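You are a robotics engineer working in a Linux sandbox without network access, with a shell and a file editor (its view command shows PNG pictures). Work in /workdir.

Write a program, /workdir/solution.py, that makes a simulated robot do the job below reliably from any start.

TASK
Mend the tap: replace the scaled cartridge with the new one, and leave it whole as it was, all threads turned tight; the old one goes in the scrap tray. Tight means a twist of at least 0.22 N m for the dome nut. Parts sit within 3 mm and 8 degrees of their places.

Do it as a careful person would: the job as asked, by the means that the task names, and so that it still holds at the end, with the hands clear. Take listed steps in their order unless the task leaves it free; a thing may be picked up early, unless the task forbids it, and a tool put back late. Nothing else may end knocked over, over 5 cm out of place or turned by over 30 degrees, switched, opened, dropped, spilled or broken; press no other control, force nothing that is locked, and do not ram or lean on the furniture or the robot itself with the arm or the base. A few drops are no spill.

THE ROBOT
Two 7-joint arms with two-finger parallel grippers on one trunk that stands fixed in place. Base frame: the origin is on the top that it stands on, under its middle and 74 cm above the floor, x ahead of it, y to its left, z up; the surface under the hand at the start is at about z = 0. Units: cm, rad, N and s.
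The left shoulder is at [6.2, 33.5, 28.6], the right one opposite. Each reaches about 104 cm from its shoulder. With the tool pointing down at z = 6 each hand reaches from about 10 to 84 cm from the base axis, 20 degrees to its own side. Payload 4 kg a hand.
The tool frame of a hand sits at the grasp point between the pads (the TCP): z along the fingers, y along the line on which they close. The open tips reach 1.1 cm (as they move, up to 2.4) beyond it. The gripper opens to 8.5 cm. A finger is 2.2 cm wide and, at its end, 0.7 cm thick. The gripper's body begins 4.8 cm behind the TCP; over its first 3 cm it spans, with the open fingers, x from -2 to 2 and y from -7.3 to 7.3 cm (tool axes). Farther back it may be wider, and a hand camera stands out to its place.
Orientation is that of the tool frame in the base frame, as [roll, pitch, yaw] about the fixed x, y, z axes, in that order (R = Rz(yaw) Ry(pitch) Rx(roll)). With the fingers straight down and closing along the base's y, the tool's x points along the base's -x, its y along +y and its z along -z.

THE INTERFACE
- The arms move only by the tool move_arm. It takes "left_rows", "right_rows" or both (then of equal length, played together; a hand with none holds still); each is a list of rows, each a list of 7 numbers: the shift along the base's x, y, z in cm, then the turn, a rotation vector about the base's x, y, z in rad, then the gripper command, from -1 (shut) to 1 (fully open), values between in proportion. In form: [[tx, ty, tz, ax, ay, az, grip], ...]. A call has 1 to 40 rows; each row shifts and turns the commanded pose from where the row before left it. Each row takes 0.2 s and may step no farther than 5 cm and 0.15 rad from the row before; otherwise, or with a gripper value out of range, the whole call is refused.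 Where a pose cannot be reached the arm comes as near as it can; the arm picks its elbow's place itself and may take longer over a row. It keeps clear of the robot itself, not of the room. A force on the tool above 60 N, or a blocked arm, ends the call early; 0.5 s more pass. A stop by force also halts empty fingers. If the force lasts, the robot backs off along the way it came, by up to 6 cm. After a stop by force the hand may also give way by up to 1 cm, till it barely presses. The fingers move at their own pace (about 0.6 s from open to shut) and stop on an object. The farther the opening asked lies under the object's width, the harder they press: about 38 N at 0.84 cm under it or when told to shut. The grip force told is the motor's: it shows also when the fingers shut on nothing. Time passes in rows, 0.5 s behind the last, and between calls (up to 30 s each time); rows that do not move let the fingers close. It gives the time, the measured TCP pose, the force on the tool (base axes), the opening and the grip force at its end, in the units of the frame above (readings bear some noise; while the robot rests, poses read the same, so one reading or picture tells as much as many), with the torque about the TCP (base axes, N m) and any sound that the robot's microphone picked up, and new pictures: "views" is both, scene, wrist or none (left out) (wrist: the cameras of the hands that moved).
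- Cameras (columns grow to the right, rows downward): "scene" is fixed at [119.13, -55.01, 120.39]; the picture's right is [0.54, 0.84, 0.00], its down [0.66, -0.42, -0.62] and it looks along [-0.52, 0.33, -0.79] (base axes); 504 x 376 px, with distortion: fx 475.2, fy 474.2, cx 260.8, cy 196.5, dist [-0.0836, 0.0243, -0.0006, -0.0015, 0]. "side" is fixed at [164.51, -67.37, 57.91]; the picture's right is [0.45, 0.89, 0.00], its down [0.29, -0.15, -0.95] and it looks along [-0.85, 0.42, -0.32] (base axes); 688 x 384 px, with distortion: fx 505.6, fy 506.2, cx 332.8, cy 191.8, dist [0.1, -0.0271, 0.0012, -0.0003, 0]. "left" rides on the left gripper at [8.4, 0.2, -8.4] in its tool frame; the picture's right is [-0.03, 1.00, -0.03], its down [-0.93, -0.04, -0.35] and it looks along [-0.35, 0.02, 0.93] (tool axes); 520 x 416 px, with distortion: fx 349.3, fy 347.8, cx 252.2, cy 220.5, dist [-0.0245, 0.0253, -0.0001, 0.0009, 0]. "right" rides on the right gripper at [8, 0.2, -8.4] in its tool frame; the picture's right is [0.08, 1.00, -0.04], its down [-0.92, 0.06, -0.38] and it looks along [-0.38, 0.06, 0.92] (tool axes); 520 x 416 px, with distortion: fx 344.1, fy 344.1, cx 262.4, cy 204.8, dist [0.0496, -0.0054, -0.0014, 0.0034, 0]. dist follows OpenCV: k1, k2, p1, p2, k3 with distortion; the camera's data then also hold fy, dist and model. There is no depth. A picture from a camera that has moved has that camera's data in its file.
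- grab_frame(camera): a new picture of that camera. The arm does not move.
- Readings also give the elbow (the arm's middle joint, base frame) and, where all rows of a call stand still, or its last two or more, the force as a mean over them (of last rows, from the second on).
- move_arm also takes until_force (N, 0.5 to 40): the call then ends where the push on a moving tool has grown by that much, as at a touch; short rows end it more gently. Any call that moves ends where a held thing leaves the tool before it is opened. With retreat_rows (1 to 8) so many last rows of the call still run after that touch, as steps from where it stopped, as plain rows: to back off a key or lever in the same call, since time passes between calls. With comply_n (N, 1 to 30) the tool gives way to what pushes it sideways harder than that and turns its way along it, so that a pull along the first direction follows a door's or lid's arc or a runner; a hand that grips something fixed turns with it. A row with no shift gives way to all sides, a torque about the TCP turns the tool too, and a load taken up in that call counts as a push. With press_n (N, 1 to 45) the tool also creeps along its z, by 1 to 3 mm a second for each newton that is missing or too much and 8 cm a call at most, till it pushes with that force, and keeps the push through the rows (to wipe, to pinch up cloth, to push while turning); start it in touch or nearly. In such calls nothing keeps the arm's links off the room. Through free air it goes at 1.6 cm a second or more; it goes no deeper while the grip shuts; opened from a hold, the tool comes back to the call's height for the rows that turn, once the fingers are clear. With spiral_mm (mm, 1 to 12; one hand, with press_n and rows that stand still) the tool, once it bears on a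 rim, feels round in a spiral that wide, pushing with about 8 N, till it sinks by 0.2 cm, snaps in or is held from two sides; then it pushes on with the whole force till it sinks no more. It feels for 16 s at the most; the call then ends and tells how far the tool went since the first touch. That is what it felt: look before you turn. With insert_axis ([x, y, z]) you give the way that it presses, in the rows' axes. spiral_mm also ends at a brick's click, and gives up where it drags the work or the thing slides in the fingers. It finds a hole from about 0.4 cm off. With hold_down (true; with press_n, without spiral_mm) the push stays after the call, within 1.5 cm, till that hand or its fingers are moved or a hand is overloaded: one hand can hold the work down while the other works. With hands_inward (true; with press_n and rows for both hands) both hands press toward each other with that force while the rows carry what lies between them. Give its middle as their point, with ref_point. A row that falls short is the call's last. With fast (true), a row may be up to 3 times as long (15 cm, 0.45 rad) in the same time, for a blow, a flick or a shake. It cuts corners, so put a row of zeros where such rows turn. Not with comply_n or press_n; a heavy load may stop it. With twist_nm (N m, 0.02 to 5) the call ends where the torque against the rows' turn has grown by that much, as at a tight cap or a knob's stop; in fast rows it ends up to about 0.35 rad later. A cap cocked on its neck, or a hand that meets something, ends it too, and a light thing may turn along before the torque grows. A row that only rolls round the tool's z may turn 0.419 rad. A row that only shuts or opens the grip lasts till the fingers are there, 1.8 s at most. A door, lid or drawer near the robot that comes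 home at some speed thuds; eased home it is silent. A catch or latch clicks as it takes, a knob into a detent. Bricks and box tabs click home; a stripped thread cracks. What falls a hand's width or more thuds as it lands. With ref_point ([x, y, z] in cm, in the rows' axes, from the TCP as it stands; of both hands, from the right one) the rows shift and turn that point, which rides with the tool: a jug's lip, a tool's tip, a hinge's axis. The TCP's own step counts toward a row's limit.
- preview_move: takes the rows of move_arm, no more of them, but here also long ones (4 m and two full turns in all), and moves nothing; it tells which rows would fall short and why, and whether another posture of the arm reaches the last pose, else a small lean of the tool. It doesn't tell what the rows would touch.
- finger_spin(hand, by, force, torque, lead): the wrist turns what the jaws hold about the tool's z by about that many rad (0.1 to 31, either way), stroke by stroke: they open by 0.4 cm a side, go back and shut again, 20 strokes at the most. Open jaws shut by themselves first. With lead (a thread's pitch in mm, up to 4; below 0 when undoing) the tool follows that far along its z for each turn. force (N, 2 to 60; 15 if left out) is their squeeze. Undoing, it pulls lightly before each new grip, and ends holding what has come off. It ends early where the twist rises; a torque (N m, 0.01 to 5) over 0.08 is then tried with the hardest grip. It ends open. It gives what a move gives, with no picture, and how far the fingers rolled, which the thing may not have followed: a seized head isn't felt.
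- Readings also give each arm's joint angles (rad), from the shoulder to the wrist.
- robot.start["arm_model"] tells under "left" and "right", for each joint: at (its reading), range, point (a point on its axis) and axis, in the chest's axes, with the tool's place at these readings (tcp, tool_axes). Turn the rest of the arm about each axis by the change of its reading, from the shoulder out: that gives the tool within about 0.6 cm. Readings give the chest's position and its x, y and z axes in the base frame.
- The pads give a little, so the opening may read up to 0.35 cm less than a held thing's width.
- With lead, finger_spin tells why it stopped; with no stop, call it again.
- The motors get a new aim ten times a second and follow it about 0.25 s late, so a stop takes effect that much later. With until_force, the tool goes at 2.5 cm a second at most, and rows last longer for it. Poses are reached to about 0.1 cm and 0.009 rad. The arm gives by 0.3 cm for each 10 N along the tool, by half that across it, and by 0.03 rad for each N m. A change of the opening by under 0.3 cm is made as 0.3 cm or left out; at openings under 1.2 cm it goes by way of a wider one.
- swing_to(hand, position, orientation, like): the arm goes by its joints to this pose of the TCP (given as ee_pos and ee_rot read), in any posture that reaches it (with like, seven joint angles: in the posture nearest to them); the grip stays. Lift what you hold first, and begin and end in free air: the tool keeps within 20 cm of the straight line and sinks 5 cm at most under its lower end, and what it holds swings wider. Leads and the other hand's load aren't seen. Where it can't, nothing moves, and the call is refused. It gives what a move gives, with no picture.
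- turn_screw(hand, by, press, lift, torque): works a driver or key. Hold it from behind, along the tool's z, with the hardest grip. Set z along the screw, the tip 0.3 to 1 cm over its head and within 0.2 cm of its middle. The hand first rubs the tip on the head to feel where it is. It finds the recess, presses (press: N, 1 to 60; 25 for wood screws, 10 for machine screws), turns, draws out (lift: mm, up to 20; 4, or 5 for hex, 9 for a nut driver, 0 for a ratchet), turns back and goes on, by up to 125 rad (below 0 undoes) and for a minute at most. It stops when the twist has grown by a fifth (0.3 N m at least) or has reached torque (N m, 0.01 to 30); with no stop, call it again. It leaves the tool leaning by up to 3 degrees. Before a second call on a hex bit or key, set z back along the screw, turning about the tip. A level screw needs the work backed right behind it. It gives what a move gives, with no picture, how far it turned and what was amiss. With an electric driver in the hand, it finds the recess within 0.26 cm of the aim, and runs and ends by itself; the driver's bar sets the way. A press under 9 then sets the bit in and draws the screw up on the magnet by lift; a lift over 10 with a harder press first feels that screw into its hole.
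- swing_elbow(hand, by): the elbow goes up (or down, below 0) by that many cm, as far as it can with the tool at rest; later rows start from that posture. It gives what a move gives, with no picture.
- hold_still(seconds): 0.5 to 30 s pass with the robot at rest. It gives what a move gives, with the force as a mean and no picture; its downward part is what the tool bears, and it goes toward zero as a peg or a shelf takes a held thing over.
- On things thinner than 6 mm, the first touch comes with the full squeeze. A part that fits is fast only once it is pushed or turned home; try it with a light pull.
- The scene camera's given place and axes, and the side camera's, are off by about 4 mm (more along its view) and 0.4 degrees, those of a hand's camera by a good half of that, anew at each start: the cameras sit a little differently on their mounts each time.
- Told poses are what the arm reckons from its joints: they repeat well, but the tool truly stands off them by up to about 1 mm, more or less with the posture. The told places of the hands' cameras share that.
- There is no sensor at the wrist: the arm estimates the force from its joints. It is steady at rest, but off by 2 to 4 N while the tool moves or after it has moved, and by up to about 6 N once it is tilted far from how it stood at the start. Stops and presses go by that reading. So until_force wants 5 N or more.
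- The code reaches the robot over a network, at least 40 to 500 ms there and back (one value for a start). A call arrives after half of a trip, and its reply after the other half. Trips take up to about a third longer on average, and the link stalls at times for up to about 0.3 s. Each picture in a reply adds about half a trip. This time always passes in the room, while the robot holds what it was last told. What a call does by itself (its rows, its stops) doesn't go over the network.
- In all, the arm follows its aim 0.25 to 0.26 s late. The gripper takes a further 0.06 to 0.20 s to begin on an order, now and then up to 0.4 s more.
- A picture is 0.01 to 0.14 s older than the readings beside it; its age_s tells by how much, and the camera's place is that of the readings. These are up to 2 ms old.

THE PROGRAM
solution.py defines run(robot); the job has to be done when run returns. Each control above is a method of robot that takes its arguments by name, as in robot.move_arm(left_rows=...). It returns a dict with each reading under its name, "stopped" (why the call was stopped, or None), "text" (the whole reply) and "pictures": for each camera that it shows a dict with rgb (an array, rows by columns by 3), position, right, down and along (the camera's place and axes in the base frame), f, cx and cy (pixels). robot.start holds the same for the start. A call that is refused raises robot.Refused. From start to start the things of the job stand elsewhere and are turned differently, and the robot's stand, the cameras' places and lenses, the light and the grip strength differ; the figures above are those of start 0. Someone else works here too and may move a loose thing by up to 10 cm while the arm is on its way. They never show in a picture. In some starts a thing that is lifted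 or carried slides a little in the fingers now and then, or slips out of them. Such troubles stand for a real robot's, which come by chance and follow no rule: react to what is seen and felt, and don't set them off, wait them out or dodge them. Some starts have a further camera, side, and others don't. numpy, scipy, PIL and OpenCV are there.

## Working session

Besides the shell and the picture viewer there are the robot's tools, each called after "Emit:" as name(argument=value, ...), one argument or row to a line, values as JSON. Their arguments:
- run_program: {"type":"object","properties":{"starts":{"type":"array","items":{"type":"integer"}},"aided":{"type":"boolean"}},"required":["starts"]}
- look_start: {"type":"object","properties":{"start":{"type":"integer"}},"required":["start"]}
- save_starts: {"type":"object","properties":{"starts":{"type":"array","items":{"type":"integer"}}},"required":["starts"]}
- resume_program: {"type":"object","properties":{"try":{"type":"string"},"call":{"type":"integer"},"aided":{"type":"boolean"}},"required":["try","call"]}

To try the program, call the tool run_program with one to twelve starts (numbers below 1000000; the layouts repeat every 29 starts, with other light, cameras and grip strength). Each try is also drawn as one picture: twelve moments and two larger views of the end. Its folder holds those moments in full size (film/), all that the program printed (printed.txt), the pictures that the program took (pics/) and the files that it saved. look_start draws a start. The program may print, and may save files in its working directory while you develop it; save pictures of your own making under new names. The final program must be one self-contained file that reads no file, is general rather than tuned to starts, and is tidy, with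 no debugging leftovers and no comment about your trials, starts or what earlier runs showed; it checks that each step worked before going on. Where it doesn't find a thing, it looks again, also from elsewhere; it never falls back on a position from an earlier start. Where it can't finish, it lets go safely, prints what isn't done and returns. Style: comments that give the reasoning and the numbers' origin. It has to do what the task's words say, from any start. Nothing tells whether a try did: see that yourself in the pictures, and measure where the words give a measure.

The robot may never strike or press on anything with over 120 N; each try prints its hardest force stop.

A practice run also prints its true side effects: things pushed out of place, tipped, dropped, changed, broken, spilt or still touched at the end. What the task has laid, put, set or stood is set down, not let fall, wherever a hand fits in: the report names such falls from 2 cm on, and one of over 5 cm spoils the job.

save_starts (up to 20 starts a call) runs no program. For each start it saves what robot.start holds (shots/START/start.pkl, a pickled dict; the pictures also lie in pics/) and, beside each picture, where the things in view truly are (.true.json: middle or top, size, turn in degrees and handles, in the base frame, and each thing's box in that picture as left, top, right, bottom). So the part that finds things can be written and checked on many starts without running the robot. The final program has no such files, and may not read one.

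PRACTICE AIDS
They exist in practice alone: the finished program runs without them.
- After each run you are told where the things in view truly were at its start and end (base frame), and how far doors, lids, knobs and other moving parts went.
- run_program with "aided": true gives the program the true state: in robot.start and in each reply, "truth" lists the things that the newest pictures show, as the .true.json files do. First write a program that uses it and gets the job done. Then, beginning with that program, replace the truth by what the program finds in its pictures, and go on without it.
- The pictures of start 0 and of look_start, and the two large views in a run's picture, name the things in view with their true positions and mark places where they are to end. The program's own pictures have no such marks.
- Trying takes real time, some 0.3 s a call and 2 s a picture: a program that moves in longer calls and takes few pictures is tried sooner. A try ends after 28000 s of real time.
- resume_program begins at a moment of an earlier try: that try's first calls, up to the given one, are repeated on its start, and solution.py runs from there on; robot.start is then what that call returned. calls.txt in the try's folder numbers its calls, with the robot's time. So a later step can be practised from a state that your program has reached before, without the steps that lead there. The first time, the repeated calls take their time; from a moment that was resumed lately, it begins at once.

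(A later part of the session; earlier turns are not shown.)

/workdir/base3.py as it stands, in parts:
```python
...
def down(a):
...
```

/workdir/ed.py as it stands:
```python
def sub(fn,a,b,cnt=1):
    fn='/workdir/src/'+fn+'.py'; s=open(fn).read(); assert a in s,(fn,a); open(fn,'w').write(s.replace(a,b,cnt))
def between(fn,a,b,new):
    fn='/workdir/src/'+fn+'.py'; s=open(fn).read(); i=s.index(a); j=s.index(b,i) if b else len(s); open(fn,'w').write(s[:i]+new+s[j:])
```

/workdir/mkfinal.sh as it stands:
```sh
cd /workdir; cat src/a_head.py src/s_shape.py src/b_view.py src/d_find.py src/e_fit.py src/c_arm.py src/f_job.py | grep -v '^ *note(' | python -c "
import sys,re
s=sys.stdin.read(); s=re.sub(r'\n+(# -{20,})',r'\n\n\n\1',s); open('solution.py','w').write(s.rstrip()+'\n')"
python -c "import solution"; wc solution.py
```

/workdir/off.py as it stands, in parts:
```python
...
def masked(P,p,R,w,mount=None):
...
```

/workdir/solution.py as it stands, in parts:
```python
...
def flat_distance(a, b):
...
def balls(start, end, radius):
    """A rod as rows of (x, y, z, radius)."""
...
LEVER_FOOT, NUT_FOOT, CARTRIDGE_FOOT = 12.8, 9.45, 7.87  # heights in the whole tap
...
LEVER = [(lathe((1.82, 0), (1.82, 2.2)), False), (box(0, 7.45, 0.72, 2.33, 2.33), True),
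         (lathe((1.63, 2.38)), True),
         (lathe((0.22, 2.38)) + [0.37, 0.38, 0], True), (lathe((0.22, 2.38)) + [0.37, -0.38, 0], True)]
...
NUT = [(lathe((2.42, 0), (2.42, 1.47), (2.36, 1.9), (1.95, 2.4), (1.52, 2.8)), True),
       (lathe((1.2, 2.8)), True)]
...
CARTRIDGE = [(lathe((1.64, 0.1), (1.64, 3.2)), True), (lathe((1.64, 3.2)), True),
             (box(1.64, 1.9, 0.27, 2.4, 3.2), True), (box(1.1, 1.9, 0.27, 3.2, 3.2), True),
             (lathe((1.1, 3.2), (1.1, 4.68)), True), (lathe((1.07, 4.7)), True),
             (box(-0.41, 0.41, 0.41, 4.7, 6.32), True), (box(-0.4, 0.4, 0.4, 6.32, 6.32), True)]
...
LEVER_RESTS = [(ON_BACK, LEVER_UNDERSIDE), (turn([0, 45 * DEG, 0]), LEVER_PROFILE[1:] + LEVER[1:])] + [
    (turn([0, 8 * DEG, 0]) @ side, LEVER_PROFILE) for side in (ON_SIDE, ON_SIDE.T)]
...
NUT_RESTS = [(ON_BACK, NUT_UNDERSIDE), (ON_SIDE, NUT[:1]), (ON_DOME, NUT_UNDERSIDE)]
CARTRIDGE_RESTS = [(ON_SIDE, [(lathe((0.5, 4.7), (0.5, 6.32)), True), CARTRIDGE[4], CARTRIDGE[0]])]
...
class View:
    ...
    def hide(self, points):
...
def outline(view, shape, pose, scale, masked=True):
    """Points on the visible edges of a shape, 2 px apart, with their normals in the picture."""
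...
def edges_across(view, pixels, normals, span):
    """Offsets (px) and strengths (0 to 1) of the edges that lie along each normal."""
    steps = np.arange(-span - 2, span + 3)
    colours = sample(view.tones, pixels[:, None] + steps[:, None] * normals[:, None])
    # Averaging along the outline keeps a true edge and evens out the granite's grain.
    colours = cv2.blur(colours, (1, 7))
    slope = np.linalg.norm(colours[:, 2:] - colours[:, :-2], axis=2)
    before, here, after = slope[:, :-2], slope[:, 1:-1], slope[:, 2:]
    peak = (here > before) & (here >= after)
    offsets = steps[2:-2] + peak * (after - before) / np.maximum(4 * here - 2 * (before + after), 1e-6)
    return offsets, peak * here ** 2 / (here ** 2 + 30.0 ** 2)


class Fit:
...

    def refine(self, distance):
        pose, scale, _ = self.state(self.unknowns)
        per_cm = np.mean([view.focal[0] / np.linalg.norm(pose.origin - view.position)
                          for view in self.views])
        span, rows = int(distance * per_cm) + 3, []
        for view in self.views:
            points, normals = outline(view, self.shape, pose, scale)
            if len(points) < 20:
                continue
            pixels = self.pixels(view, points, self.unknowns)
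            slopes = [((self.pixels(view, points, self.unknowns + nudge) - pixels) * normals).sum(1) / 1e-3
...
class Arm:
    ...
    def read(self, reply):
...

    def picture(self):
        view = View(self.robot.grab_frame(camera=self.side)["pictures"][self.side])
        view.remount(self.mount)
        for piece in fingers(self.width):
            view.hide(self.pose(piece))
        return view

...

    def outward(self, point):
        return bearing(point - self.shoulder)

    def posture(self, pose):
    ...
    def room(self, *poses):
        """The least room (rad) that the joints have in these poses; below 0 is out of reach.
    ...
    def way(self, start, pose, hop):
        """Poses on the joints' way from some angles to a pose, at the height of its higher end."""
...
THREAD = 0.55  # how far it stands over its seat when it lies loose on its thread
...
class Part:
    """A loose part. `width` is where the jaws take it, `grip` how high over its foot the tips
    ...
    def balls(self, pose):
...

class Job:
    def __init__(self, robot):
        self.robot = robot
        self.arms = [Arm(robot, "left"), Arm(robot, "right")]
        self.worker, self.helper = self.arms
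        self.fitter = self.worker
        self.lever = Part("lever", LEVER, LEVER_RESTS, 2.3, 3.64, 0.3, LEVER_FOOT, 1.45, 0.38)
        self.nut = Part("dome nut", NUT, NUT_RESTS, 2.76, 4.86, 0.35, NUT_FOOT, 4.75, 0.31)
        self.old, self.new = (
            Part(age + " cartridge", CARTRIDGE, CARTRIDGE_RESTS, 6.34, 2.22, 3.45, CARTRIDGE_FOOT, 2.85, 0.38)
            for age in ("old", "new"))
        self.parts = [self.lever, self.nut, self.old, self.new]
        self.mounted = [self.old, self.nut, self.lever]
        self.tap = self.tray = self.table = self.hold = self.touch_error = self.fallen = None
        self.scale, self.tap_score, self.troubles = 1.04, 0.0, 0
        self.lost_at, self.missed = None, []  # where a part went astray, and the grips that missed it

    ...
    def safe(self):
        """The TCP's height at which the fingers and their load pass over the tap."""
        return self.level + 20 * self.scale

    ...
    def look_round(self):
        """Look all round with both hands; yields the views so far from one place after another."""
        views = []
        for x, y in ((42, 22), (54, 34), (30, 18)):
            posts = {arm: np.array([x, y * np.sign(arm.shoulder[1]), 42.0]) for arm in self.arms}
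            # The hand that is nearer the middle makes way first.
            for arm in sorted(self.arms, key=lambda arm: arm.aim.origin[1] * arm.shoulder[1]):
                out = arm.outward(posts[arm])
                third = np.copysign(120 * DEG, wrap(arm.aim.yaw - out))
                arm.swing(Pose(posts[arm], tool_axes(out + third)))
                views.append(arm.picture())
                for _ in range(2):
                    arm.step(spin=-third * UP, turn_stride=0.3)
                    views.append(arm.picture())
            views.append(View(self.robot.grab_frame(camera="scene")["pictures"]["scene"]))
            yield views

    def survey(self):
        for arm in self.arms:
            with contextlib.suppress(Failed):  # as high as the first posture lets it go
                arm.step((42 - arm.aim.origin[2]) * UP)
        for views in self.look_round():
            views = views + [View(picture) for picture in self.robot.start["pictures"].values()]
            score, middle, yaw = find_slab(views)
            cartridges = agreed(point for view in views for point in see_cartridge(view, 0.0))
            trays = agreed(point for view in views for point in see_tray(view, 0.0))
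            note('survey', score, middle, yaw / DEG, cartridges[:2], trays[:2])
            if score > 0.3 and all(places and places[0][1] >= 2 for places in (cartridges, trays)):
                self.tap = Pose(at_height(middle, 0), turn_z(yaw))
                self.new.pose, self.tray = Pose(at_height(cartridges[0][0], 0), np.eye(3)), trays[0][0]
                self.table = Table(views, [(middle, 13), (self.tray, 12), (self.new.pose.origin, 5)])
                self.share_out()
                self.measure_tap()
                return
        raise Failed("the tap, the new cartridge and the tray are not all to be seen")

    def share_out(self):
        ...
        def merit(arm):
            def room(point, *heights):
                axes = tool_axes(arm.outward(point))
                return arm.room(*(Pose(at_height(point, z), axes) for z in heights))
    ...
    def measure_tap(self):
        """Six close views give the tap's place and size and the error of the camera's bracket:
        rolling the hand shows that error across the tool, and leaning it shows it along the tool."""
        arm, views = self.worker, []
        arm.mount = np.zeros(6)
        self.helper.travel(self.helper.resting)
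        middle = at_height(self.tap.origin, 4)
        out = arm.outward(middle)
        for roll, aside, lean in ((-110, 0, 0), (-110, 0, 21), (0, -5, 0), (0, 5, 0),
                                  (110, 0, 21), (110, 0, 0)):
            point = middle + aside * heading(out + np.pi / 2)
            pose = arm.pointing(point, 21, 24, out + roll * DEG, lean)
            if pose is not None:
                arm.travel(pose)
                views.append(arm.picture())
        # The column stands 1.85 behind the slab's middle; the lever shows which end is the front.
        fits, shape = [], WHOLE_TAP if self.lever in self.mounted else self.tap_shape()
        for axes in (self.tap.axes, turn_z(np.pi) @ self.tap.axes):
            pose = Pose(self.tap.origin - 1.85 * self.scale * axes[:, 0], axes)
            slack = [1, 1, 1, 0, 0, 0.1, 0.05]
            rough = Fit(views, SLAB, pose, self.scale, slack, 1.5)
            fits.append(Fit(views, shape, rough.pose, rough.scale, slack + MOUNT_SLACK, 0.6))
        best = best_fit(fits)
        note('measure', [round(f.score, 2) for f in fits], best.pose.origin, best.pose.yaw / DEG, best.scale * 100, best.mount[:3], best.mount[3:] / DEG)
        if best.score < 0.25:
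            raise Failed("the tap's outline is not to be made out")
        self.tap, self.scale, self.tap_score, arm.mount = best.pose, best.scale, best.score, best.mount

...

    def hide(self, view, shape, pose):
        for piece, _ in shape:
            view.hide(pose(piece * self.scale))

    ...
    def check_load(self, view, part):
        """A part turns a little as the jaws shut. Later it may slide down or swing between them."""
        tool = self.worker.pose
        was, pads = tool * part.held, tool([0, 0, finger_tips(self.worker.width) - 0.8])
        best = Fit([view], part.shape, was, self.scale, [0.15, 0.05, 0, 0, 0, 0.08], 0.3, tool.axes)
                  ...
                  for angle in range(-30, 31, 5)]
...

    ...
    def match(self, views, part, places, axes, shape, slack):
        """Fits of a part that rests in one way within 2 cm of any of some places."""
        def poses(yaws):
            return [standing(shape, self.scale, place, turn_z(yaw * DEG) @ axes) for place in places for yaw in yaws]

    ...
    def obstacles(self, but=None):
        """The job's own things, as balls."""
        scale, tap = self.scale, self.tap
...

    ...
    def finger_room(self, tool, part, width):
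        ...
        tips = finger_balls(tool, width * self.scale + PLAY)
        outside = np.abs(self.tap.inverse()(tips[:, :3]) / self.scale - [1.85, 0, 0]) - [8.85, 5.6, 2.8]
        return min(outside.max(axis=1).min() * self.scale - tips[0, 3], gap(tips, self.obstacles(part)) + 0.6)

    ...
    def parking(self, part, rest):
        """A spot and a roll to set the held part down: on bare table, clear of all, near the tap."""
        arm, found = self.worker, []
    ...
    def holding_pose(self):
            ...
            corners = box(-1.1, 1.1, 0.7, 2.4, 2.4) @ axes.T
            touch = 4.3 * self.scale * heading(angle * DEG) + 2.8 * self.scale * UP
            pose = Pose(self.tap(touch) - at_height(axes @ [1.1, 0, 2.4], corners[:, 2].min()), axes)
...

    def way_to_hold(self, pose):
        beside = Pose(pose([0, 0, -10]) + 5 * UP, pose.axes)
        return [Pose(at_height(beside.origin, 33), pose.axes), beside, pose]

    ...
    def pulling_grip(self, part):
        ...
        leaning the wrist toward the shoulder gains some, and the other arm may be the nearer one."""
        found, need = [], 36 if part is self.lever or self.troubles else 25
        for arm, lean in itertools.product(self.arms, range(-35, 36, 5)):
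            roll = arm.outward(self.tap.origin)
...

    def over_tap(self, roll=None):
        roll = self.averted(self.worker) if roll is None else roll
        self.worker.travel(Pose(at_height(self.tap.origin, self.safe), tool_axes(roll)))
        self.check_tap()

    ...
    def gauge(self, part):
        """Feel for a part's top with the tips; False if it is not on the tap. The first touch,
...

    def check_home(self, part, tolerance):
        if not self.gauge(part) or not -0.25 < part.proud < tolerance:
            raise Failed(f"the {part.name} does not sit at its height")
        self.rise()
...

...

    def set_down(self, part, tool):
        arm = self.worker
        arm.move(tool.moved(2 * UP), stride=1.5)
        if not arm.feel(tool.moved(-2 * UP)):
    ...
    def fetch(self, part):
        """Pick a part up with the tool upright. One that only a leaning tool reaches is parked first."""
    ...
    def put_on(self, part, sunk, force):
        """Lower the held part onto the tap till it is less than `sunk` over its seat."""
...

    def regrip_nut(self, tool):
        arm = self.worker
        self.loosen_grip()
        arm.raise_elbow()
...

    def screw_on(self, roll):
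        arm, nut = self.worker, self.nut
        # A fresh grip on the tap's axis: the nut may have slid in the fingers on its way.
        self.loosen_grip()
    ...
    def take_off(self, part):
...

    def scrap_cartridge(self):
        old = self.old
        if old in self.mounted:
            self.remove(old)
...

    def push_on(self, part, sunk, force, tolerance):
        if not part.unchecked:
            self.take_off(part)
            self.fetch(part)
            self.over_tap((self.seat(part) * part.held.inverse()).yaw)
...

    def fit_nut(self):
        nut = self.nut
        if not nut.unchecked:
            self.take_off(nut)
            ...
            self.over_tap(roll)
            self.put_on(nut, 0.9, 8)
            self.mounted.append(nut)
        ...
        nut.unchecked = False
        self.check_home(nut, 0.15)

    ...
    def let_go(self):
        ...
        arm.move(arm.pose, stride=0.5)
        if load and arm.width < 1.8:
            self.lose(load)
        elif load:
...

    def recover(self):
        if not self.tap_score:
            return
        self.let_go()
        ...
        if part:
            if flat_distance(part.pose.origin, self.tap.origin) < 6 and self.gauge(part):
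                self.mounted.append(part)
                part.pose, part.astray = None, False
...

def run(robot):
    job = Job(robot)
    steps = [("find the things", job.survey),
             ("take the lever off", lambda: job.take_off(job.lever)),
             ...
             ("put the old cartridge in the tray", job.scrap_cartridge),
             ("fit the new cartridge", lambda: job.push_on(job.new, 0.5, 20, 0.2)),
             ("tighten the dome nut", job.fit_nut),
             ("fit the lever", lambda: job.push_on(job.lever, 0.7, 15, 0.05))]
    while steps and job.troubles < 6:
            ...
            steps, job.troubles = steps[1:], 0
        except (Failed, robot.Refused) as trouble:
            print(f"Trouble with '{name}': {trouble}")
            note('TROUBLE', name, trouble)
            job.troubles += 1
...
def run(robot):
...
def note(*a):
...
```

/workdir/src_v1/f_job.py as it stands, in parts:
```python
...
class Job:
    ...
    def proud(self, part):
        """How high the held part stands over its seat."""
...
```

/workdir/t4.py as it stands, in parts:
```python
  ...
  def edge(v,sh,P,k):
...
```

```bash
cd /workdir && cat > /tmp/e2.py <<'EOF'
import sys; sys.path.insert(0,'/workdir')
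from ed import *
J='f_job'
between(J,'        self.lever = Part(','        self.parts =','''        self.lever = Part("lever", LEVER, LEVER_RESTS,
                          height=2.3, width=3.64, grip=0.3, seat=LEVER_FOOT, entry=1.45, plain=0.38)
        self.nut = Part("dome nut", NUT, NUT_RESTS,
                        height=2.76, width=4.86, grip=0.35, seat=NUT_FOOT, entry=4.75, plain=0.31)
        self.old, self.new = (Part(age + " cartridge", CARTRIDGE, CARTRIDGE_RESTS,
                                   height=6.34, width=2.22, grip=3.45, seat=CARTRIDGE_FOOT, entry=2.85, plain=0.38)
                              for age in ("old", "new"))
''')
sub(J,'''class Job:
''','''class Job:
    """What is known of the things, and the steps that work on them."""

''')
sub(J,'''        self.fitter = self.worker
        self.lever''','''        self.fitter = self.worker  # the worker, except for pulls that the other arm does better
        self.lever''')
sub(J,'''        self.mounted = [self.old, self.nut, self.lever]
        self.tap = self.tray = self.table = self.hold = self.touch_error = self.fallen = None
        self.scale, self.tap_score, self.troubles = 1.04, 0.0, 0
''','''        self.mounted = [self.old, self.nut, self.lever]  # on the tap, the lowest first
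        self.tap = self.tray = self.table = self.hold = self.touch_error = self.fallen = None
        self.scale, self.tap_score = 1.04, 0.0  # a middling size, till measure_tap gives both
        self.troubles = 0  # how often the present step has failed
''')
sub(J,'''"""The TCP's height at which the fingers and their load pass over the tap."""''','''"""The TCP's height at which the fingers and their load pass over the tap (15 cm tall)."""''')
sub(J,'''"""Look all round with both hands; yields the views so far from one place after another."""
        views = []
''','''"""Look all round with both hands; yields the views so far from one place after another."""
        views = []
        # The middle of each arm's reach, then farther and nearer; high over all that stands there.
''')
sub(J,'''    def survey(self):
''','''    def survey(self):
        """Find the tap, the new cartridge and the tray; two views must agree on each small thing."""
''')
sub(J,'''            def room(point, *heights):
''','''            def room(point, *heights):  # the TCP's lowest and highest there
''')
sub(J,'''        if best.score < 0.25:
''','''        if best.score < 0.25:  # about what chance gives on the granite
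''')
sub(J,'''"""A part turns a little as the jaws shut. Later it may slide down or swing between them."""''','''"""A part turns a little as the jaws shut. Later it may slide down or swing between them;
        that is believed only if it fits clearly better, as the fingers hide much of the part."""''')
sub(J,'''        def poses(yaws):
            return [standing''','''        # The steps in yaw and place move no edge by more than the fit's search can make up for.
        def poses(yaws):
            return [standing''')
sub(J,'''    def hide(self, view, shape, pose):
''','''    def hide(self, view, shape, pose):
''')
sub(J,'''"""The job's own things, as balls."""''','''"""The job's own things, as balls: column, spout, slab, the tray's rim and the loose parts."""''')
sub(J,'''        outside = np.abs(''','''        # The slab as a box: its middle and its half sides.
        outside = np.abs(''')
sub(J,'''"""A spot and a roll to set the held part down: on bare table, clear of all, near the tap."""''','''"""A spot and a roll to set the held part down. What counts most is room for the hand, then
        bare table all round, then an easy reach and a short way. The helper's lane stays free."""''')
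sub(J,'''            touch = 4.3 * self.scale * heading''','''            # Half way from the flange to the slab's edge.
            touch = 4.3 * self.scale * heading''')
sub(J,'''    def way_to_hold(self, pose):
''','''    def way_to_hold(self, pose):
        """Down from over the tall things, and then in along the fingers under the worker's hand."""
''')
sub(J,'''    def over_tap(self, roll=None):
''','''    def over_tap(self, roll=None):
        """Stand upright over the tap and see where it is."""
''')
sub(J,'''    def check_home(self, part, tolerance):
''','''    def check_home(self, part, tolerance):
        """Feel that a part sits at its height, and see that it points the right way."""
''') if False else None
sub(J,'''    def check_home(self, part, tolerance):
''','''    def check_home(self, part, tolerance):
        """Feel that a part sits at its height, more closely than the 3 mm that the task allows."""
''')
sub(J,'''    def set_down(self, part, tool):
''','''    def set_down(self, part, tool):
        """Lower the held part till something bears it, and only then let go."""
''')
sub(J,'''        found, need = [], 36 if part is self.lever or self.troubles else 25
''','''        found, need = [], 36 if part is self.lever or self.troubles else 25  # twisting eases a cartridge
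''')
sub(J,'''    def regrip_nut(self, tool):
''','''    def regrip_nut(self, tool):
        """Go back for another stroke; the tap must still be held down."""
''')
sub(J,'''    def screw_on(self, roll):
''','''    def screw_on(self, roll):
        """Run the nut down its thread stroke by stroke, and tighten it."""
''')
sub(J,'''    def scrap_cartridge(self):
''','''    def scrap_cartridge(self):
        """Take the old cartridge from the tap, or from where it has fallen, to the tray."""
''')
sub(J,'''    def push_on(self, part, sunk, force, tolerance):
''','''    def push_on(self, part, sunk, force, tolerance):
        """Fit a part with a push fit. The jaws work it in with `force` till it is `sunk` over its
        seat; the tips push it home. Unless it was heard to snap, it must end within `tolerance`."""
''')
sub(J,'''            self.take_off(part)
            self.fetch(part)''','''            self.take_off(part)  # if an attempt before has left it askew
            self.fetch(part)''')
sub(J,'''    def fit_nut(self):
''','''    def fit_nut(self):
        """Lay the nut over the cartridge's collar and screw it on while the tap is held down."""
''')
sub(J,'self.put_on(nut, 0.9, 8)','self.put_on(nut, sunk=THREAD + 0.35, force=8)')
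sub(J,'self.check_home(nut, 0.15)','self.check_home(nut, tolerance=0.15)')
sub(J,'''        if load and arm.width < 1.8:
''','''        if load and arm.width < 1.8:  # narrower than any part
''')
sub(J,'''    def recover(self):
''','''    def recover(self):
        """Get ready for another attempt: free the hands, and find the tap and what has fallen."""
''')
sub(J,'''            if flat_distance(part.pose.origin, self.tap.origin) < 6 and self.gauge(part):
''','''            if flat_distance(part.pose.origin, self.tap.origin) < 6 and self.gauge(part):  # back onto the tap
''')
sub(J,'job.push_on(job.new, 0.5, 20, 0.2)','job.push_on(job.new, sunk=0.5, force=20, tolerance=0.2)')
sub(J,'''             ("fit the lever", lambda: job.push_on(job.lever, 0.7, 15, 0.05))]''','''             # Short of its snap, the lever stands 0.12 cm proud.
             ("fit the lever", lambda: job.push_on(job.lever, sunk=0.7, force=15, tolerance=0.05))]''')
sub(J,'''def run(robot):
''','''def run(robot):
    """Do the steps in their order, each with up to six attempts."""
''')
sub(J,'''        except (Failed, robot.Refused) as trouble:
''','''        except Exception as trouble:  # whatever went wrong, the hands have to come free
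''')
sub(J,"note('TROUBLE', name, trouble)","note('TROUBLE', name, trouble, '' if isinstance(trouble, (Failed, robot.Refused)) else 'CRASH ' + traceback.format_exc())")
sub('c_arm','''    def outward(self, point):
''','''    def outward(self, point):
        """The direction of a point from the shoulder."""
''')
sub('c_arm','''    def picture(self):
''','''    def picture(self):
        """A view from this hand, with its camera's place corrected and its fingers masked."""
''')
sub('e_fit','''    def refine(self, distance):
''','''    def refine(self, distance):
        """One round of least squares on the edges that lie within `distance` of the outline."""
''')
sub('e_fit','''    return offsets, peak * here ** 2 / (here ** 2 + 30.0 ** 2)''','''    return offsets, peak * here ** 2 / (here ** 2 + 30.0 ** 2)  # a step of a fifth in brightness counts half''')
EOF
python /tmp/e2.py && sh mkfinal.sh && awk 'length>120' solution.py; grep -n "note\|traceback\|truth" solution.py; python - <<'EOF'
import ast,builtins,re
src=open('/workdir/solution.py').read(); t=ast.parse(src)
defs=[n.name for n in ast.walk(t) if isinstance(n,(ast.FunctionDef,ast.ClassDef))]
print('unused defs',[d for d in set(defs) if len(re.findall(r'\b'+d+r'\b',src))<2])
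for f in ast.walk(t):
    if isinstance(f,ast.FunctionDef):
        st={n.id for n in ast.walk(f) if isinstance(n,ast.Name) and isinstance(n.ctx,ast.Store)}|{a.arg for a in f.args.args}
        ld={n.id for n in ast.walk(f) if isinstance(n,ast.Name) and isinstance(n.ctx,ast.Load)}
        u=st-ld-{'_','self'}
        if u: print(f.name,'unused',u)
import symtable,sys; sys.path.insert(0,'/workdir'); import solution
def chk(s):
    for x in s.get_symbols():
        if x.is_global() and x.is_referenced() and not hasattr(solution,x.get_name()) and not hasattr(builtins,x.get_name()): print('undefined',s.get_name(),x.get_name())
    for c in s.get_children(): chk(c)
chk(symtable.symtable(src,'s','exec'))
print([n for n in dir(solution) if n.isupper() and len(re.findall(r'\b'+n+r'\b',src))<2])
EOF
```

```text
 1917 11864 97096 solution.py
unused defs ['__call__', '__mul__']
undefined top side
[]
```

```bash
cd /workdir && grep -ho "heard: [a-z ,]*" runs/03[0-9]_*/log.txt | sort | uniq -c; cp solution.py final_v6.py
```

```text
     48 heard: pop
     29 heard: snap
     42 heard: thud
      1 heard: thud, thud
      2 heard: thud, thud, thud
```

Emit:
run_program(
  starts=[2006,2010,2011,2013,2014,2015,2017,2019,2021,2022,2023,2024],
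)

```text
start 2006: the program ran to its end; ended at 1754 s after 759 calls; force stops 0; side effects: none; picture: runs/035_start2006/film.png
truly, at the start (base frame, cm): mixer tap body middle [62.1, 18.2, 5.3], turned 166.0 degrees; new cartridge middle [76.7, 1.2, 3.1], turned 177.0 degrees; dome nut middle [63.9, 17.8, 10.7], turned 166.0 degrees; tap lever middle [61.2, 18.5, 13.8], turned 166.0 degrees; scrap tray top [30.0, 13.5, 0.4], turned 169.0 degrees; scrap tray middle [30.0, 13.5, 1.0], turned 169.0 degrees; mixer tap leaflet middle [52.3, -30.8, 13.2], turned -179.0 degrees
truly, at the end (base frame, cm): mixer tap body middle [62.6, 19.3, 5.3], turned 167.0 degrees; new cartridge middle [64.2, 18.9, 11.0], turned 168.0 degrees; dome nut middle [64.4, 18.9, 10.7], turned -142.0 degrees; tap lever middle [61.7, 19.7, 13.8], turned 164.0 degrees; scaled cartridge middle [29.8, 13.0, 3.5], turned -129.0 degrees; scrap tray top [30.0, 13.5, 0.4], turned 169.0 degrees; baby muslin middle [-0.4, -74.3, 14.0], its own corners [[16.0, -63.6, 13.9], [-11.2, -57.8, 14.1], [-16.2, -84.7, 13.9], [10.0, -90.5, 14.1]], 100% lying open; ironing board middle [-3.3, -73.7, -30.2], turned 168.0 degrees
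Trouble with 'take the lever off': the left arm was stopped: stopped (left hand): the held thing left the tool; the commanded pose is now the measured one
Trouble with 'fit the new cartridge': the left arm was stopped: stopped (left hand): the held thing left the tool; the commanded pose is now the measured one
The tap is mended.

start 2010: the program ran to its end; ended at 841 s after 467 calls; force stops 0; side effects: none; picture: runs/035_start2010/film.png
truly, at the start (base frame, cm): mixer tap body middle [51.2, 21.8, 5.5], turned 167.0 degrees; new cartridge middle [71.3, 15.1, 3.2], turned 176.0 degrees; dome nut middle [53.1, 21.4, 11.1], turned 167.0 degrees; tap lever middle [50.3, 22.1, 14.3], turned 167.0 degrees; scrap tray top [24.2, 12.3, 0.4], turned -153.0 degrees; mixer tap leaflet middle [44.2, -19.3, 13.2], turned 180.0 degrees; scrap tray middle [24.2, 12.3, 1.1], turned -153.0 degrees
truly, at the end (base frame, cm): mixer tap body middle [51.3, 21.9, 5.5], turned 168.0 degrees; new cartridge middle [53.0, 21.5, 11.4], turned 168.0 degrees; dome nut middle [53.2, 21.5, 11.1], turned -133.0 degrees; tap lever middle [50.3, 22.1, 14.3], turned 167.0 degrees; scaled cartridge middle [24.1, 11.8, 3.6], turned 69.0 degrees; scrap tray top [24.2, 12.3, 0.4], turned -153.0 degrees; baby muslin middle [8.8, -71.2, 13.9], its own corners [[23.3, -58.0, 13.9], [-4.5, -56.6, 14.0], [-5.2, -84.0, 13.9], [21.6, -85.6, 14.0]], 100% lying open; ironing board middle [5.8, -71.1, -30.2], turned 177.0 degrees
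The tap is mended.

start 2011: the program ran to its end; ended at 3958 s after 1565 calls; force stops 0; side effects: mixer lever on the floor; picture: runs/035_start2011/film.png
truly, at the start (base frame, cm): mixer tap body middle [30.6, -4.1, 4.4], turned 60.0 degrees; new cartridge middle [18.3, -24.0, 2.2], turned 100.0 degrees; dome nut middle [29.6, -5.8, 9.9], turned 60.0 degrees; tap lever middle [31.1, -3.3, 13.0], turned 60.0 degrees; scaled cartridge middle [29.7, -5.6, 10.1], turned 60.0 degrees; scrap tray top [18.8, 25.0, -0.6], turned 100.0 degrees; scrap tray middle [18.8, 25.0, 0.2], turned 100.0 degrees
truly, at the end (base frame, cm): mixer tap body middle [30.6, -4.1, 4.4], turned 60.0 degrees; new cartridge middle [29.7, -5.6, 10.1], turned 59.0 degrees; dome nut middle [29.6, -5.7, 9.9], turned 109.0 degrees; tap lever middle [134.1, 79.4, -73.8], turned 30.0 degrees; scaled cartridge middle [19.9, 25.4, 2.6], turned -16.0 degrees; scrap tray top [18.8, 25.0, -0.6], turned 100.0 degrees
Trouble with 'take the lever off': the left arm was stopped: stopped in row 2 (left hand): the held thing left the tool; the commanded pose is now the measured one
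Trouble with 'take the lever off': the lever is not to be seen
Trouble with 'fit the lever': the lever is out of reach
Trouble with 'fit the lever': the lever is not to be seen
Trouble with 'fit the lever': the lever is out of reach
Trouble with 'fit the lever': the lever is not to be seen
Trouble with 'fit the lever': the lever is out of reach
Trouble with 'fit the lever': the lever is not to be seen
Not done: fit the lever

start 2013: the program ran to its end; ended at 777 s after 461 calls; force stops 0; side effects: none; picture: runs/035_start2013/film.png
truly, at the start (base frame, cm): mixer tap body middle [33.8, -8.0, 4.8], turned 91.0 degrees; new cartridge middle [25.2, -27.2, 2.7], turned 87.0 degrees; dome nut middle [33.8, -9.9, 10.4], turned 29.0 degrees; tap lever middle [33.8, -7.1, 13.4], turned 91.0 degrees; scrap tray top [19.4, 15.2, -0.1], turned 115.0 degrees; scrap tray middle [19.4, 15.2, 0.6], turned 115.0 degrees
truly, at the end (base frame, cm): mixer tap body middle [33.8, -8.0, 4.8], turned 91.0 degrees; new cartridge middle [33.8, -9.8, 10.6], turned 90.0 degrees; dome nut middle [33.8, -9.9, 10.3], turned 27.0 degrees; tap lever middle [33.8, -7.1, 13.4], turned 91.0 degrees; scaled cartridge middle [19.8, 15.6, 3.1], turned 5.0 degrees; scrap tray top [19.4, 15.2, -0.1], turned 115.0 degrees
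The tap is mended.

start 2014: the program ran to its end; ended at 787 s after 434 calls; force stops 0; side effects: none; picture: runs/035_start2014/film.png
truly, at the start (base frame, cm): mixer tap body middle [47.0, 23.8, 5.3], turned -178.0 degrees; new cartridge middle [66.8, 20.9, 2.9], turned -157.0 degrees; dome nut middle [49.0, 23.9, 11.1], turned -178.0 degrees; tap lever middle [45.9, 23.8, 14.6], turned -178.0 degrees; scrap tray top [24.8, 13.3, -0.1], turned -179.0 degrees; mixer tap leaflet middle [46.9, -17.7, 12.7], turned 174.0 degrees; scrap tray middle [24.8, 13.3, 0.6], turned -179.0 degrees
truly, at the end (base frame, cm): mixer tap body middle [47.0, 24.0, 5.3], turned -178.0 degrees; new cartridge middle [48.8, 24.1, 11.4], turned -178.0 degrees; dome nut middle [49.0, 24.1, 11.1], turned -57.0 degrees; tap lever middle [45.9, 24.0, 14.6], turned -178.0 degrees; scaled cartridge middle [25.2, 13.1, 3.3], turned 83.0 degrees; scrap tray top [24.8, 13.3, -0.1], turned -179.0 degrees; baby muslin middle [11.9, -71.9, 13.5], its own corners [[25.6, -57.9, 13.4], [-2.2, -58.2, 13.6], [-1.3, -85.5, 13.4], [25.6, -85.5, 13.6]], 100% lying open; ironing board middle [9.0, -71.9, -30.7], turned -179.0 degrees
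The tap is mended.

start 2015: the program ran to its end; ended at 1052 s after 553 calls; force stops 0; side effects: none; picture: runs/035_start2015/film.png
truly, at the start (base frame, cm): mixer tap body middle [56.4, 12.2, 5.1], turned 179.0 degrees; new cartridge middle [77.2, 0.1, 2.8], turned 161.0 degrees; dome nut middle [58.3, 12.2, 10.7], turned 179.0 degrees; tap lever middle [55.4, 12.2, 14.0], turned 179.0 degrees; scrap tray top [27.6, 7.0, -0.1], turned -148.0 degrees; mixer tap leaflet middle [44.5, -29.3, 12.8], turned 179.0 degrees; scrap tray middle [27.6, 7.0, 0.6], turned -148.0 degrees
truly, at the end (base frame, cm): mixer tap body middle [56.5, 12.9, 5.1], turned 178.0 degrees; new cartridge middle [58.3, 12.9, 11.0], turned 178.0 degrees; dome nut middle [58.4, 12.9, 10.7], turned 116.0 degrees; tap lever middle [55.5, 13.0, 14.0], turned 178.0 degrees; scaled cartridge middle [27.9, 7.1, 3.2], turned -128.0 degrees; scrap tray top [27.6, 7.0, -0.1], turned -148.0 degrees; baby muslin middle [0.2, -74.6, 13.5], its own corners [[16.6, -63.8, 13.5], [-10.7, -58.2, 13.6], [-15.5, -85.2, 13.5], [10.7, -90.8, 13.6]], 100% lying open; ironing board middle [-2.7, -74.1, -30.6], turned 169.0 degrees
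Trouble with 'fit the new cartridge': the left arm was stopped: stopped in row 5 (left hand): the held thing left the tool; the commanded pose is now the measured one
The tap is mended.

start 2017: the program ran to its end; ended at 1146 s after 633 calls; force stops 0; side effects: none; picture: runs/035_start2017/film.png
truly, at the start (base frame, cm): mixer tap body middle [53.4, 23.7, 5.2], turned 175.0 degrees; new cartridge middle [71.1, 4.4, 2.9], turned 170.0 degrees; dome nut middle [55.3, 23.5, 10.8], turned 175.0 degrees; tap lever middle [52.4, 23.8, 14.1], turned 175.0 degrees; scaled cartridge middle [55.1, 23.5, 11.1], turned 175.0 degrees; scrap tray top [24.3, 11.5, 0.1], turned 158.0 degrees; mixer tap leaflet middle [43.1, -24.0, 12.9], turned 172.0 degrees; scrap tray middle [24.3, 11.5, 0.8], turned 158.0 degrees
truly, at the end (base frame, cm): mixer tap body middle [53.3, 23.8, 5.2], turned 175.0 degrees; new cartridge middle [55.1, 23.6, 11.1], turned 175.0 degrees; dome nut middle [55.3, 23.6, 10.8], turned -152.0 degrees; tap lever middle [52.4, 23.8, 14.1], turned 176.0 degrees; scaled cartridge middle [24.6, 11.8, 3.3], turned 77.0 degrees; scrap tray top [24.3, 11.5, 0.1], turned 158.0 degrees; baby muslin middle [-5.0, -69.0, 13.6], its own corners [[11.2, -58.1, 13.6], [-16.1, -52.7, 13.8], [-20.7, -79.7, 13.6], [5.6, -85.1, 13.8]], 100% lying open
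Trouble with 'fit the new cartridge': the left arm was stopped: stopped (left hand): the held thing left the tool; the commanded pose is now the measured one
Trouble with 'fit the new cartridge': the left arm was stopped: stopped in row 6 (left hand): the held thing left the tool; the commanded pose is now the measured one
Trouble with 'fit the new cartridge': the left arm was stopped: stopped (left hand): the held thing left the tool; the commanded pose is now the measured one
The tap is mended.

start 2019: the program ran to its end; ended at 895 s after 461 calls; force stops 0; side effects: none; picture: runs/035_start2019/film.png
truly, at the start (base frame, cm): mixer tap body middle [29.2, 1.6, 5.1], turned 86.0 degrees; new cartridge middle [14.6, -16.3, 2.7], turned 64.0 degrees; dome nut middle [29.0, -0.5, 11.0], turned 86.0 degrees; tap lever middle [29.2, 2.6, 14.4], turned 86.0 degrees; scrap tray top [22.0, 32.0, -0.4], turned 82.0 degrees; scrap tray middle [22.0, 32.0, 0.3], turned 82.0 degrees
truly, at the end (base frame, cm): mixer tap body middle [29.2, 1.6, 5.1], turned 86.0 degrees; new cartridge middle [29.1, -0.3, 11.3], turned 84.0 degrees; dome nut middle [29.0, -0.4, 11.0], turned 111.0 degrees; tap lever middle [29.2, 2.6, 14.4], turned 86.0 degrees; scaled cartridge middle [22.9, 31.7, 3.1], turned 37.0 degrees; scrap tray top [22.0, 32.0, -0.4], turned 82.0 degrees
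The tap is mended.

start 2021: the program ran to its end; ended at 874 s after 485 calls; force stops 0; side effects: none; picture: runs/035_start2021/film.png
truly, at the start (base frame, cm): mixer tap body middle [51.6, 27.7, 5.0], turned -168.0 degrees; new cartridge middle [71.2, 19.0, 2.6], turned 158.0 degrees; dome nut middle [53.6, 28.1, 10.9], turned -86.0 degrees; tap lever middle [50.6, 27.5, 14.3], turned -168.0 degrees; scaled cartridge middle [53.4, 28.1, 11.2], turned -168.0 degrees; scrap tray top [23.7, 15.3, -0.4], turned -144.0 degrees; mixer tap leaflet middle [45.4, -18.5, 12.5], turned 164.0 degrees; scrap tray middle [23.7, 15.3, 0.4], turned -144.0 degrees
truly, at the end (base frame, cm): mixer tap body middle [51.5, 27.9, 5.0], turned -167.0 degrees; new cartridge middle [53.4, 28.4, 11.2], turned -168.0 degrees; dome nut middle [53.5, 28.4, 10.9], turned 10.0 degrees; tap lever middle [50.5, 27.7, 14.3], turned -167.0 degrees; scaled cartridge middle [23.9, 15.6, 3.0], turned 99.0 degrees; scrap tray top [23.7, 15.3, -0.4], turned -144.0 degrees; baby muslin middle [9.5, -71.9, 13.2], its own corners [[23.7, -58.3, 13.2], [-4.1, -57.6, 13.3], [-4.1, -85.0, 13.2], [22.7, -85.9, 13.3]], 100% lying open; ironing board middle [6.6, -71.8, -30.9], turned 179.0 degrees
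The tap is mended.

start 2022: the program ran to its end; ended at 917 s after 471 calls; force stops 0; side effects: none; picture: runs/035_start2022/film.png
truly, at the start (base frame, cm): mixer tap body middle [30.4, -15.6, 5.0], turned 86.0 degrees; new cartridge middle [25.8, -38.4, 2.7], turned 115.0 degrees; dome nut middle [30.3, -17.6, 10.9], turned 162.0 degrees; tap lever middle [30.5, -14.6, 14.3], turned 86.0 degrees; scaled cartridge middle [30.3, -17.5, 11.2], turned 86.0 degrees; scrap tray top [17.5, 10.6, -0.3], turned 64.0 degrees
truly, at the end (base frame, cm): mixer tap body middle [30.5, -15.6, 5.0], turned 84.0 degrees; new cartridge middle [30.3, -17.5, 11.2], turned 83.0 degrees; dome nut middle [30.3, -17.6, 10.9], turned -82.0 degrees; tap lever middle [30.7, -14.6, 14.3], turned 83.0 degrees; scaled cartridge middle [17.5, 10.5, 3.1], turned -133.0 degrees; scrap tray top [17.5, 10.6, -0.3], turned 64.0 degrees
The tap is mended.

start 2023: the program ran to its end; ended at 932 s after 499 calls; force stops 0; side effects: none; picture: runs/035_start2023/film.png
truly, at the start (base frame, cm): mixer tap body middle [38.3, 36.2, 5.1], turned -160.0 degrees; new cartridge middle [66.4, 28.5, 2.8], turned 172.0 degrees; dome nut middle [40.2, 36.9, 10.9], turned -160.0 degrees; tap lever middle [37.4, 35.8, 14.3], turned -160.0 degrees; scaled cartridge middle [40.0, 36.8, 11.2], turned -160.0 degrees; scrap tray top [18.1, 15.3, -0.2], turned -177.0 degrees; mixer tap leaflet middle [56.9, -8.9, 12.6], turned -151.0 degrees; scrap tray middle [18.1, 15.3, 0.5], turned -177.0 degrees
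truly, at the end (base frame, cm): mixer tap body middle [38.4, 36.4, 5.1], turned -159.0 degrees; new cartridge middle [40.1, 37.0, 11.2], turned -159.0 degrees; dome nut middle [40.2, 37.1, 10.9], turned -94.0 degrees; tap lever middle [37.4, 36.0, 14.3], turned -160.0 degrees; scaled cartridge middle [19.0, 15.9, 3.2], turned 86.0 degrees; scrap tray top [18.1, 15.3, -0.2], turned -177.0 degrees; baby muslin middle [26.4, -70.7, 13.4], its own corners [[37.1, -54.2, 13.4], [9.8, -60.0, 13.5], [16.1, -86.6, 13.4], [42.4, -81.3, 13.5]], 100% lying open; ironing board middle [23.5, -71.3, -30.8], turned -168.0 degrees
The tap is mended.

start 2024: the program ran to its end; ended at 862 s after 446 calls; force stops 0; side effects: none; picture: runs/035_start2024/film.png
truly, at the start (base frame, cm): mixer tap body middle [26.2, 2.1, 5.0], turned 85.0 degrees; new cartridge middle [15.5, -12.1, 2.8], turned 73.0 degrees; dome nut middle [26.1, 0.2, 10.5], turned -107.0 degrees; tap lever middle [26.3, 3.0, 13.6], turned 85.0 degrees; scrap tray top [25.8, 31.5, 0.0], turned 53.0 degrees; scrap tray middle [25.8, 31.5, 0.7], turned 53.0 degrees
truly, at the end (base frame, cm): mixer tap body middle [26.1, 2.4, 5.0], turned 84.0 degrees; new cartridge middle [25.9, 0.7, 10.7], turned 85.0 degrees; dome nut middle [25.9, 0.6, 10.4], turned 165.0 degrees; tap lever middle [26.2, 3.4, 13.6], turned 84.0 degrees; scaled cartridge middle [26.1, 31.2, 3.2], turned 38.0 degrees; scrap tray top [25.8, 31.5, 0.0], turned 53.0 degrees
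The tap is mended.
```

```bash
cd /workdir && ls runs/035_start2011 runs/035_start2011/film; sed -n 76,92p runs/035_start2011/calls.txt | cut -c1-260
```

```text
runs/035_start2011:
calls.txt
film
film.png
pics
printed.txt
solution.py

runs/035_start2011/film:
00_0s.png
01_70s.png
02_129s.png
03_315s.png
04_551s.png
05_971s.png
06_1226s.png
07_1712s.png
08_2135s.png
09_2920s.png
10_3410s.png
11_3958s.png
76 128.6 s move_arm
77 131.1 s swing_to
78 132.5 s swing_to
79 132.5 s grab_frame
80 133.4 s move_arm
81 134.2 s move_arm
82 135.1 s move_arm
83 136.4 s swing_to
84 137.8 s swing_to
85 139.3 s swing_to
86 139.4 s grab_frame
87 140.2 s move_arm
88 141.7 s move_arm
89 143.8 s move_arm
90 146.2 s swing_to
91 147.7 s swing_to
92 147.8 s grab_frame
```

View /workdir/runs/035_start2011/film.png

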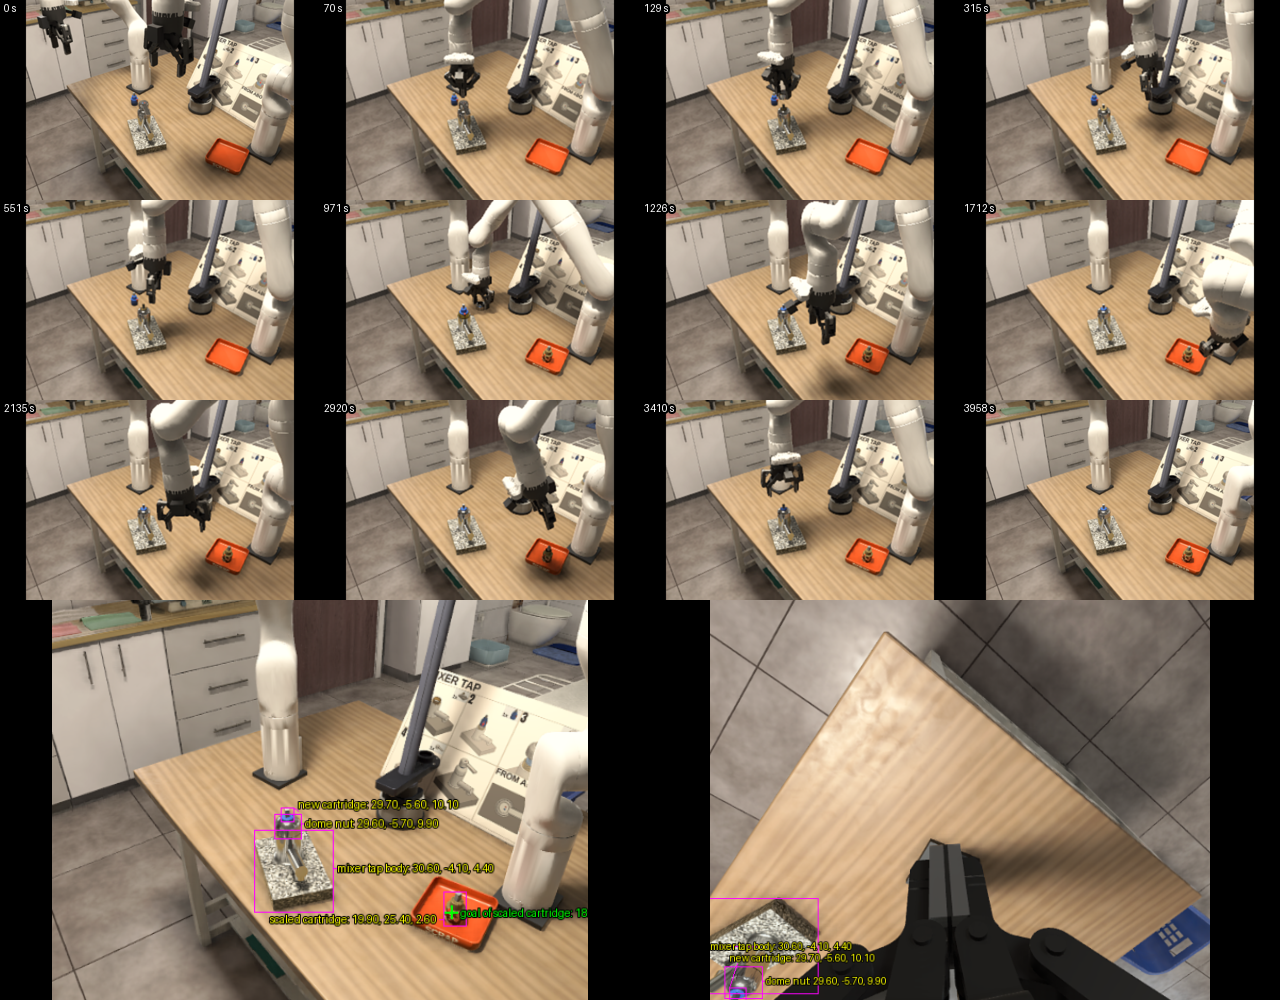

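```bash
cd /workdir && sed -n 56,76p runs/035_start2011/calls.txt | tr '\n' ';'; echo; grep -h "left the tool" runs/0{26,28,30,33,34}_*/log.txt | grep -v TROUBLE | awk '{print $3,$5,$6,$7}' | tr -d '[],' | awk '{printf "%s z=%s; ",$1,$4}'; cat mkx.py
```

```text
56 92.0 s move_arm;57 92.7 s swing_to;58 92.8 s grab_frame;59 98.6 s move_arm;60 100.5 s move_arm;61 101.6 s move_arm;62 102.5 s move_arm;63 103.3 s move_arm;64 103.4 s grab_frame;65 104.6 s move_arm;66 107.3 s move_arm;67 109.0 s move_arm;68 113.5 s move_arm;69 114.3 s move_arm;70 115.6 s move_arm;71 117.6 s move_arm;72 119.9 s move_arm;73 121.8 s swing_to;74 123.9 s swing_to;75 123.9 s grab_frame;76 128.6 s move_arm;
screw_on/is_tight/step z=11.05; rise/move/step z=8.97; set_down/move/step z=3.79; park/travel/swing z=19.94; scrap_cartridge/remove/step z=18.98; rise/move/step z=12.96; scrap_cartridge/remove/step z=17.74; remove/draw/step z=19.44; park/travel/swing z=20.48; rise/move/step z=9.11; rise/move/step z=18.23; rise/move/step z=11.88; park/travel/swing z=19.27; take_off/remove/step z=19.1; rise/move/step z=9.43; park/travel/step z=19.41; let_tap_go/move/step z=4.84; rise/move/step z=14.64; park/travel/swing z=20.58; travel/swing z=21.49; park/travel/swing z=20.77; take_off/remove/step z=17.67; remove/unscrew/step z=12.65; rise/move/step z=14.91; set_down/move/step z=5.17; rise/move/step z=8.02; rise/move/step z=10.41; park/travel/swing z=20.03; rise/move/step z=15.93; rise/move/step z=18.32; over_tap/travel/step z=19.97; over_tap/travel/swing z=19.99; rise/move/step z=20.06; rise/move/step z=13.46; rise/move/step z=8.09; # mkx.py exp.py run1 run2.. : solution.py = program + experiment (def exp(robot)); arm models of those runs embedded
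import sys,pickle,base64,zlib
from tools import rstart
src=''.join(open(f'/workdir/src/{f}.py').read() for f in 'a_head s_shape b_view d_find e_fit c_arm f_job'.split())
M={k:rstart(sys.argv[2])[k] for k in ('arm_model','chest position')}
src+='\nimport pickle,base64,zlib\n_M=pickle.loads(zlib.decompress(base64.b64decode(%r)))\n'%base64.b64encode(zlib.compress(pickle.dumps(M)))
src+=open(sys.argv[1]).read()+'\ndef run(robot):\n    robot.start={**_M,**robot.start}\n    exp(robot)\n'+open('/workdir/src/dev.py').read()
open('/workdir/solution.py','w').write(src)
```

```bash
cd /workdir && grep "## \(TROUBLE\|guess\|search\|retrieve\|drag\|parking\|see \)" runs/034_start1026/log.txt | sed 's/np.float64//g; s/array//g; s/the left arm was stopped.*//; s/  */ /g' | cut -c1-130
```

```text
## parking lever [65.13, 32.09, -0.36] 0.0 [9.449999809265137]
## parking dome nut [60.16, 7.07, -0.36] 0.0 [10.260000228881836]
## see new cartridge 12 0.58 [71.68, 17.18, -0.46] err [-0.03, -0.05, -0.16] [0, 0, 21] 
## see new cartridge 0 0.66 [71.67, 17.2, -0.46] err [-0.04, -0.03, -0.16] [0, 0, -1] 
## see new cartridge 0 0.63 [71.69, 17.21, -0.46] err [-0.02, -0.02, -0.16] [0, 0, 1] 
## TROUBLE fit the new cartridge 
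## guess new cartridge ((0.57), ([71.5, 17.3, -0.4]))
## search ((0.57), ([71.5, 17.3, -0.4]), -7, 0) MISS 0.2 true [71.7, 17.3, 3.0] y-7.0 t0
## see new cartridge 12 0.64 [71.5, 17.31, -0.46] err [-0.06, -0.01, -0.16] [0, 0, 0] 
## see new cartridge 0 0.71 [71.54, 17.32, -0.46] err [-0.03, -0.0, -0.16] [0, 0, 0] 
## TROUBLE fit the new cartridge 
## guess new cartridge ((0.61), ([66.9, 18.3, 1.2]))
## search ((0.61), ([66.9, 18.3, 1.2]), 159, 90) MISS 0.2 true [68.0, 21.4, 1.4] y159.0 t90
## guess new cartridge ((0.63), ([67. , 18.2, 1.3]))
## search ((0.63), ([67. , 18.2, 1.3]), 159, 90) MISS 0.2 true [68.0, 21.4, 1.4] y159.0 t90
## retrieve new cartridge width 3.28 lean 0.0 spin 0.0 out [0.0, -0.0, 0.0]
## parking new cartridge [47.69, 34.6, -0.36] 1.57 [6.909999847412109]
## guess new cartridge ((0.64), ([47.8, 34.6, 1.3]))
## search ((0.64), ([47.8, 34.6, 1.3]), -178, 91) MISS 0.2 true [47.5, 38.0, 1.4] y-178.0 t90
## retrieve new cartridge width 3.28 lean 45.0 spin 90.97 out [-0.0, 0.0, 0.0]
## parking new cartridge [45.19, 34.6, -0.36] -1.57 [6.909999847412109]
## guess new cartridge ((0.64), ([45. , 34.6, -0.4]))
## search ((0.64), ([45. , 34.6, -0.4]), 15, 0) MISS 0.2 true [45.2, 34.7, 3.0] y15.0 t0
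## see new cartridge 0 0.63 [44.99, 34.63, -0.46] err [-0.08, -0.04, -0.16] [0, 0, 0] 
## TROUBLE fit the new cartridge 
## guess new cartridge ((0.64), ([44.6, 34.6, -0.4]))
## search ((0.64), ([44.6, 34.6, -0.4]), 14, 0) MISS 0.1 true [44.7, 34.7, 3.0] y14.0 t0
## see new cartridge 12 0.65 [44.58, 34.63, -0.46] err [0.01, -0.04, -0.16] [0, 0, 1] 
## see new cartridge 0 0.63 [44.58, 34.64, -0.46] err [0.01, -0.02, -0.16] [0, 0, 0] 
## parking new cartridge [42.67, 34.57, -0.36] 1.22 [6.769999980926514]
## see new cartridge 12 0.62 [42.71, 34.56, -0.46] err [-0.03, -0.12, -0.16] [0, 0, 1] 
## see new cartridge 0 0.6 [42.7, 34.57, -0.46] err [-0.04, -0.11, -0.16] [0, 0, 0] 
## see dome nut 12 0.36 [60.39, 6.73, -0.36] err [0.19, -0.37, -0.06] [0, 0, 25] 
## see dome nut 0 0.49 [60.19, 7.07, -0.36] err [-0.01, -0.03, -0.06] [0, 0, 25] 
## TROUBLE tighten the dome nut 
## guess dome nut ((0.51), ([59.4, 9.5, -0.4]))
## search ((0.51), ([59.4, 9.5, -0.4]), 1, 2) MISS 0.1 true [59.4, 9.5, 1.1] y-22.0 t0
## see dome nut 12 0.49 [59.43, 9.45, -0.36] err [0.03, -0.05, -0.06] [0, 0, 21] 
## see dome nut 0 0.46 [59.45, 9.47, -0.36] err [0.05, -0.03, -0.06] [0, 0, 21] 
## see lever 12 0.55 [65.32, 32.08, -0.36] err [0.03, -0.07, -0.06] [0, 0, 1] 
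## see lever 0 0.4 [65.22, 32.1, -0.36] err [-0.07, -0.06, -0.06] [0, 0, 1] 
```

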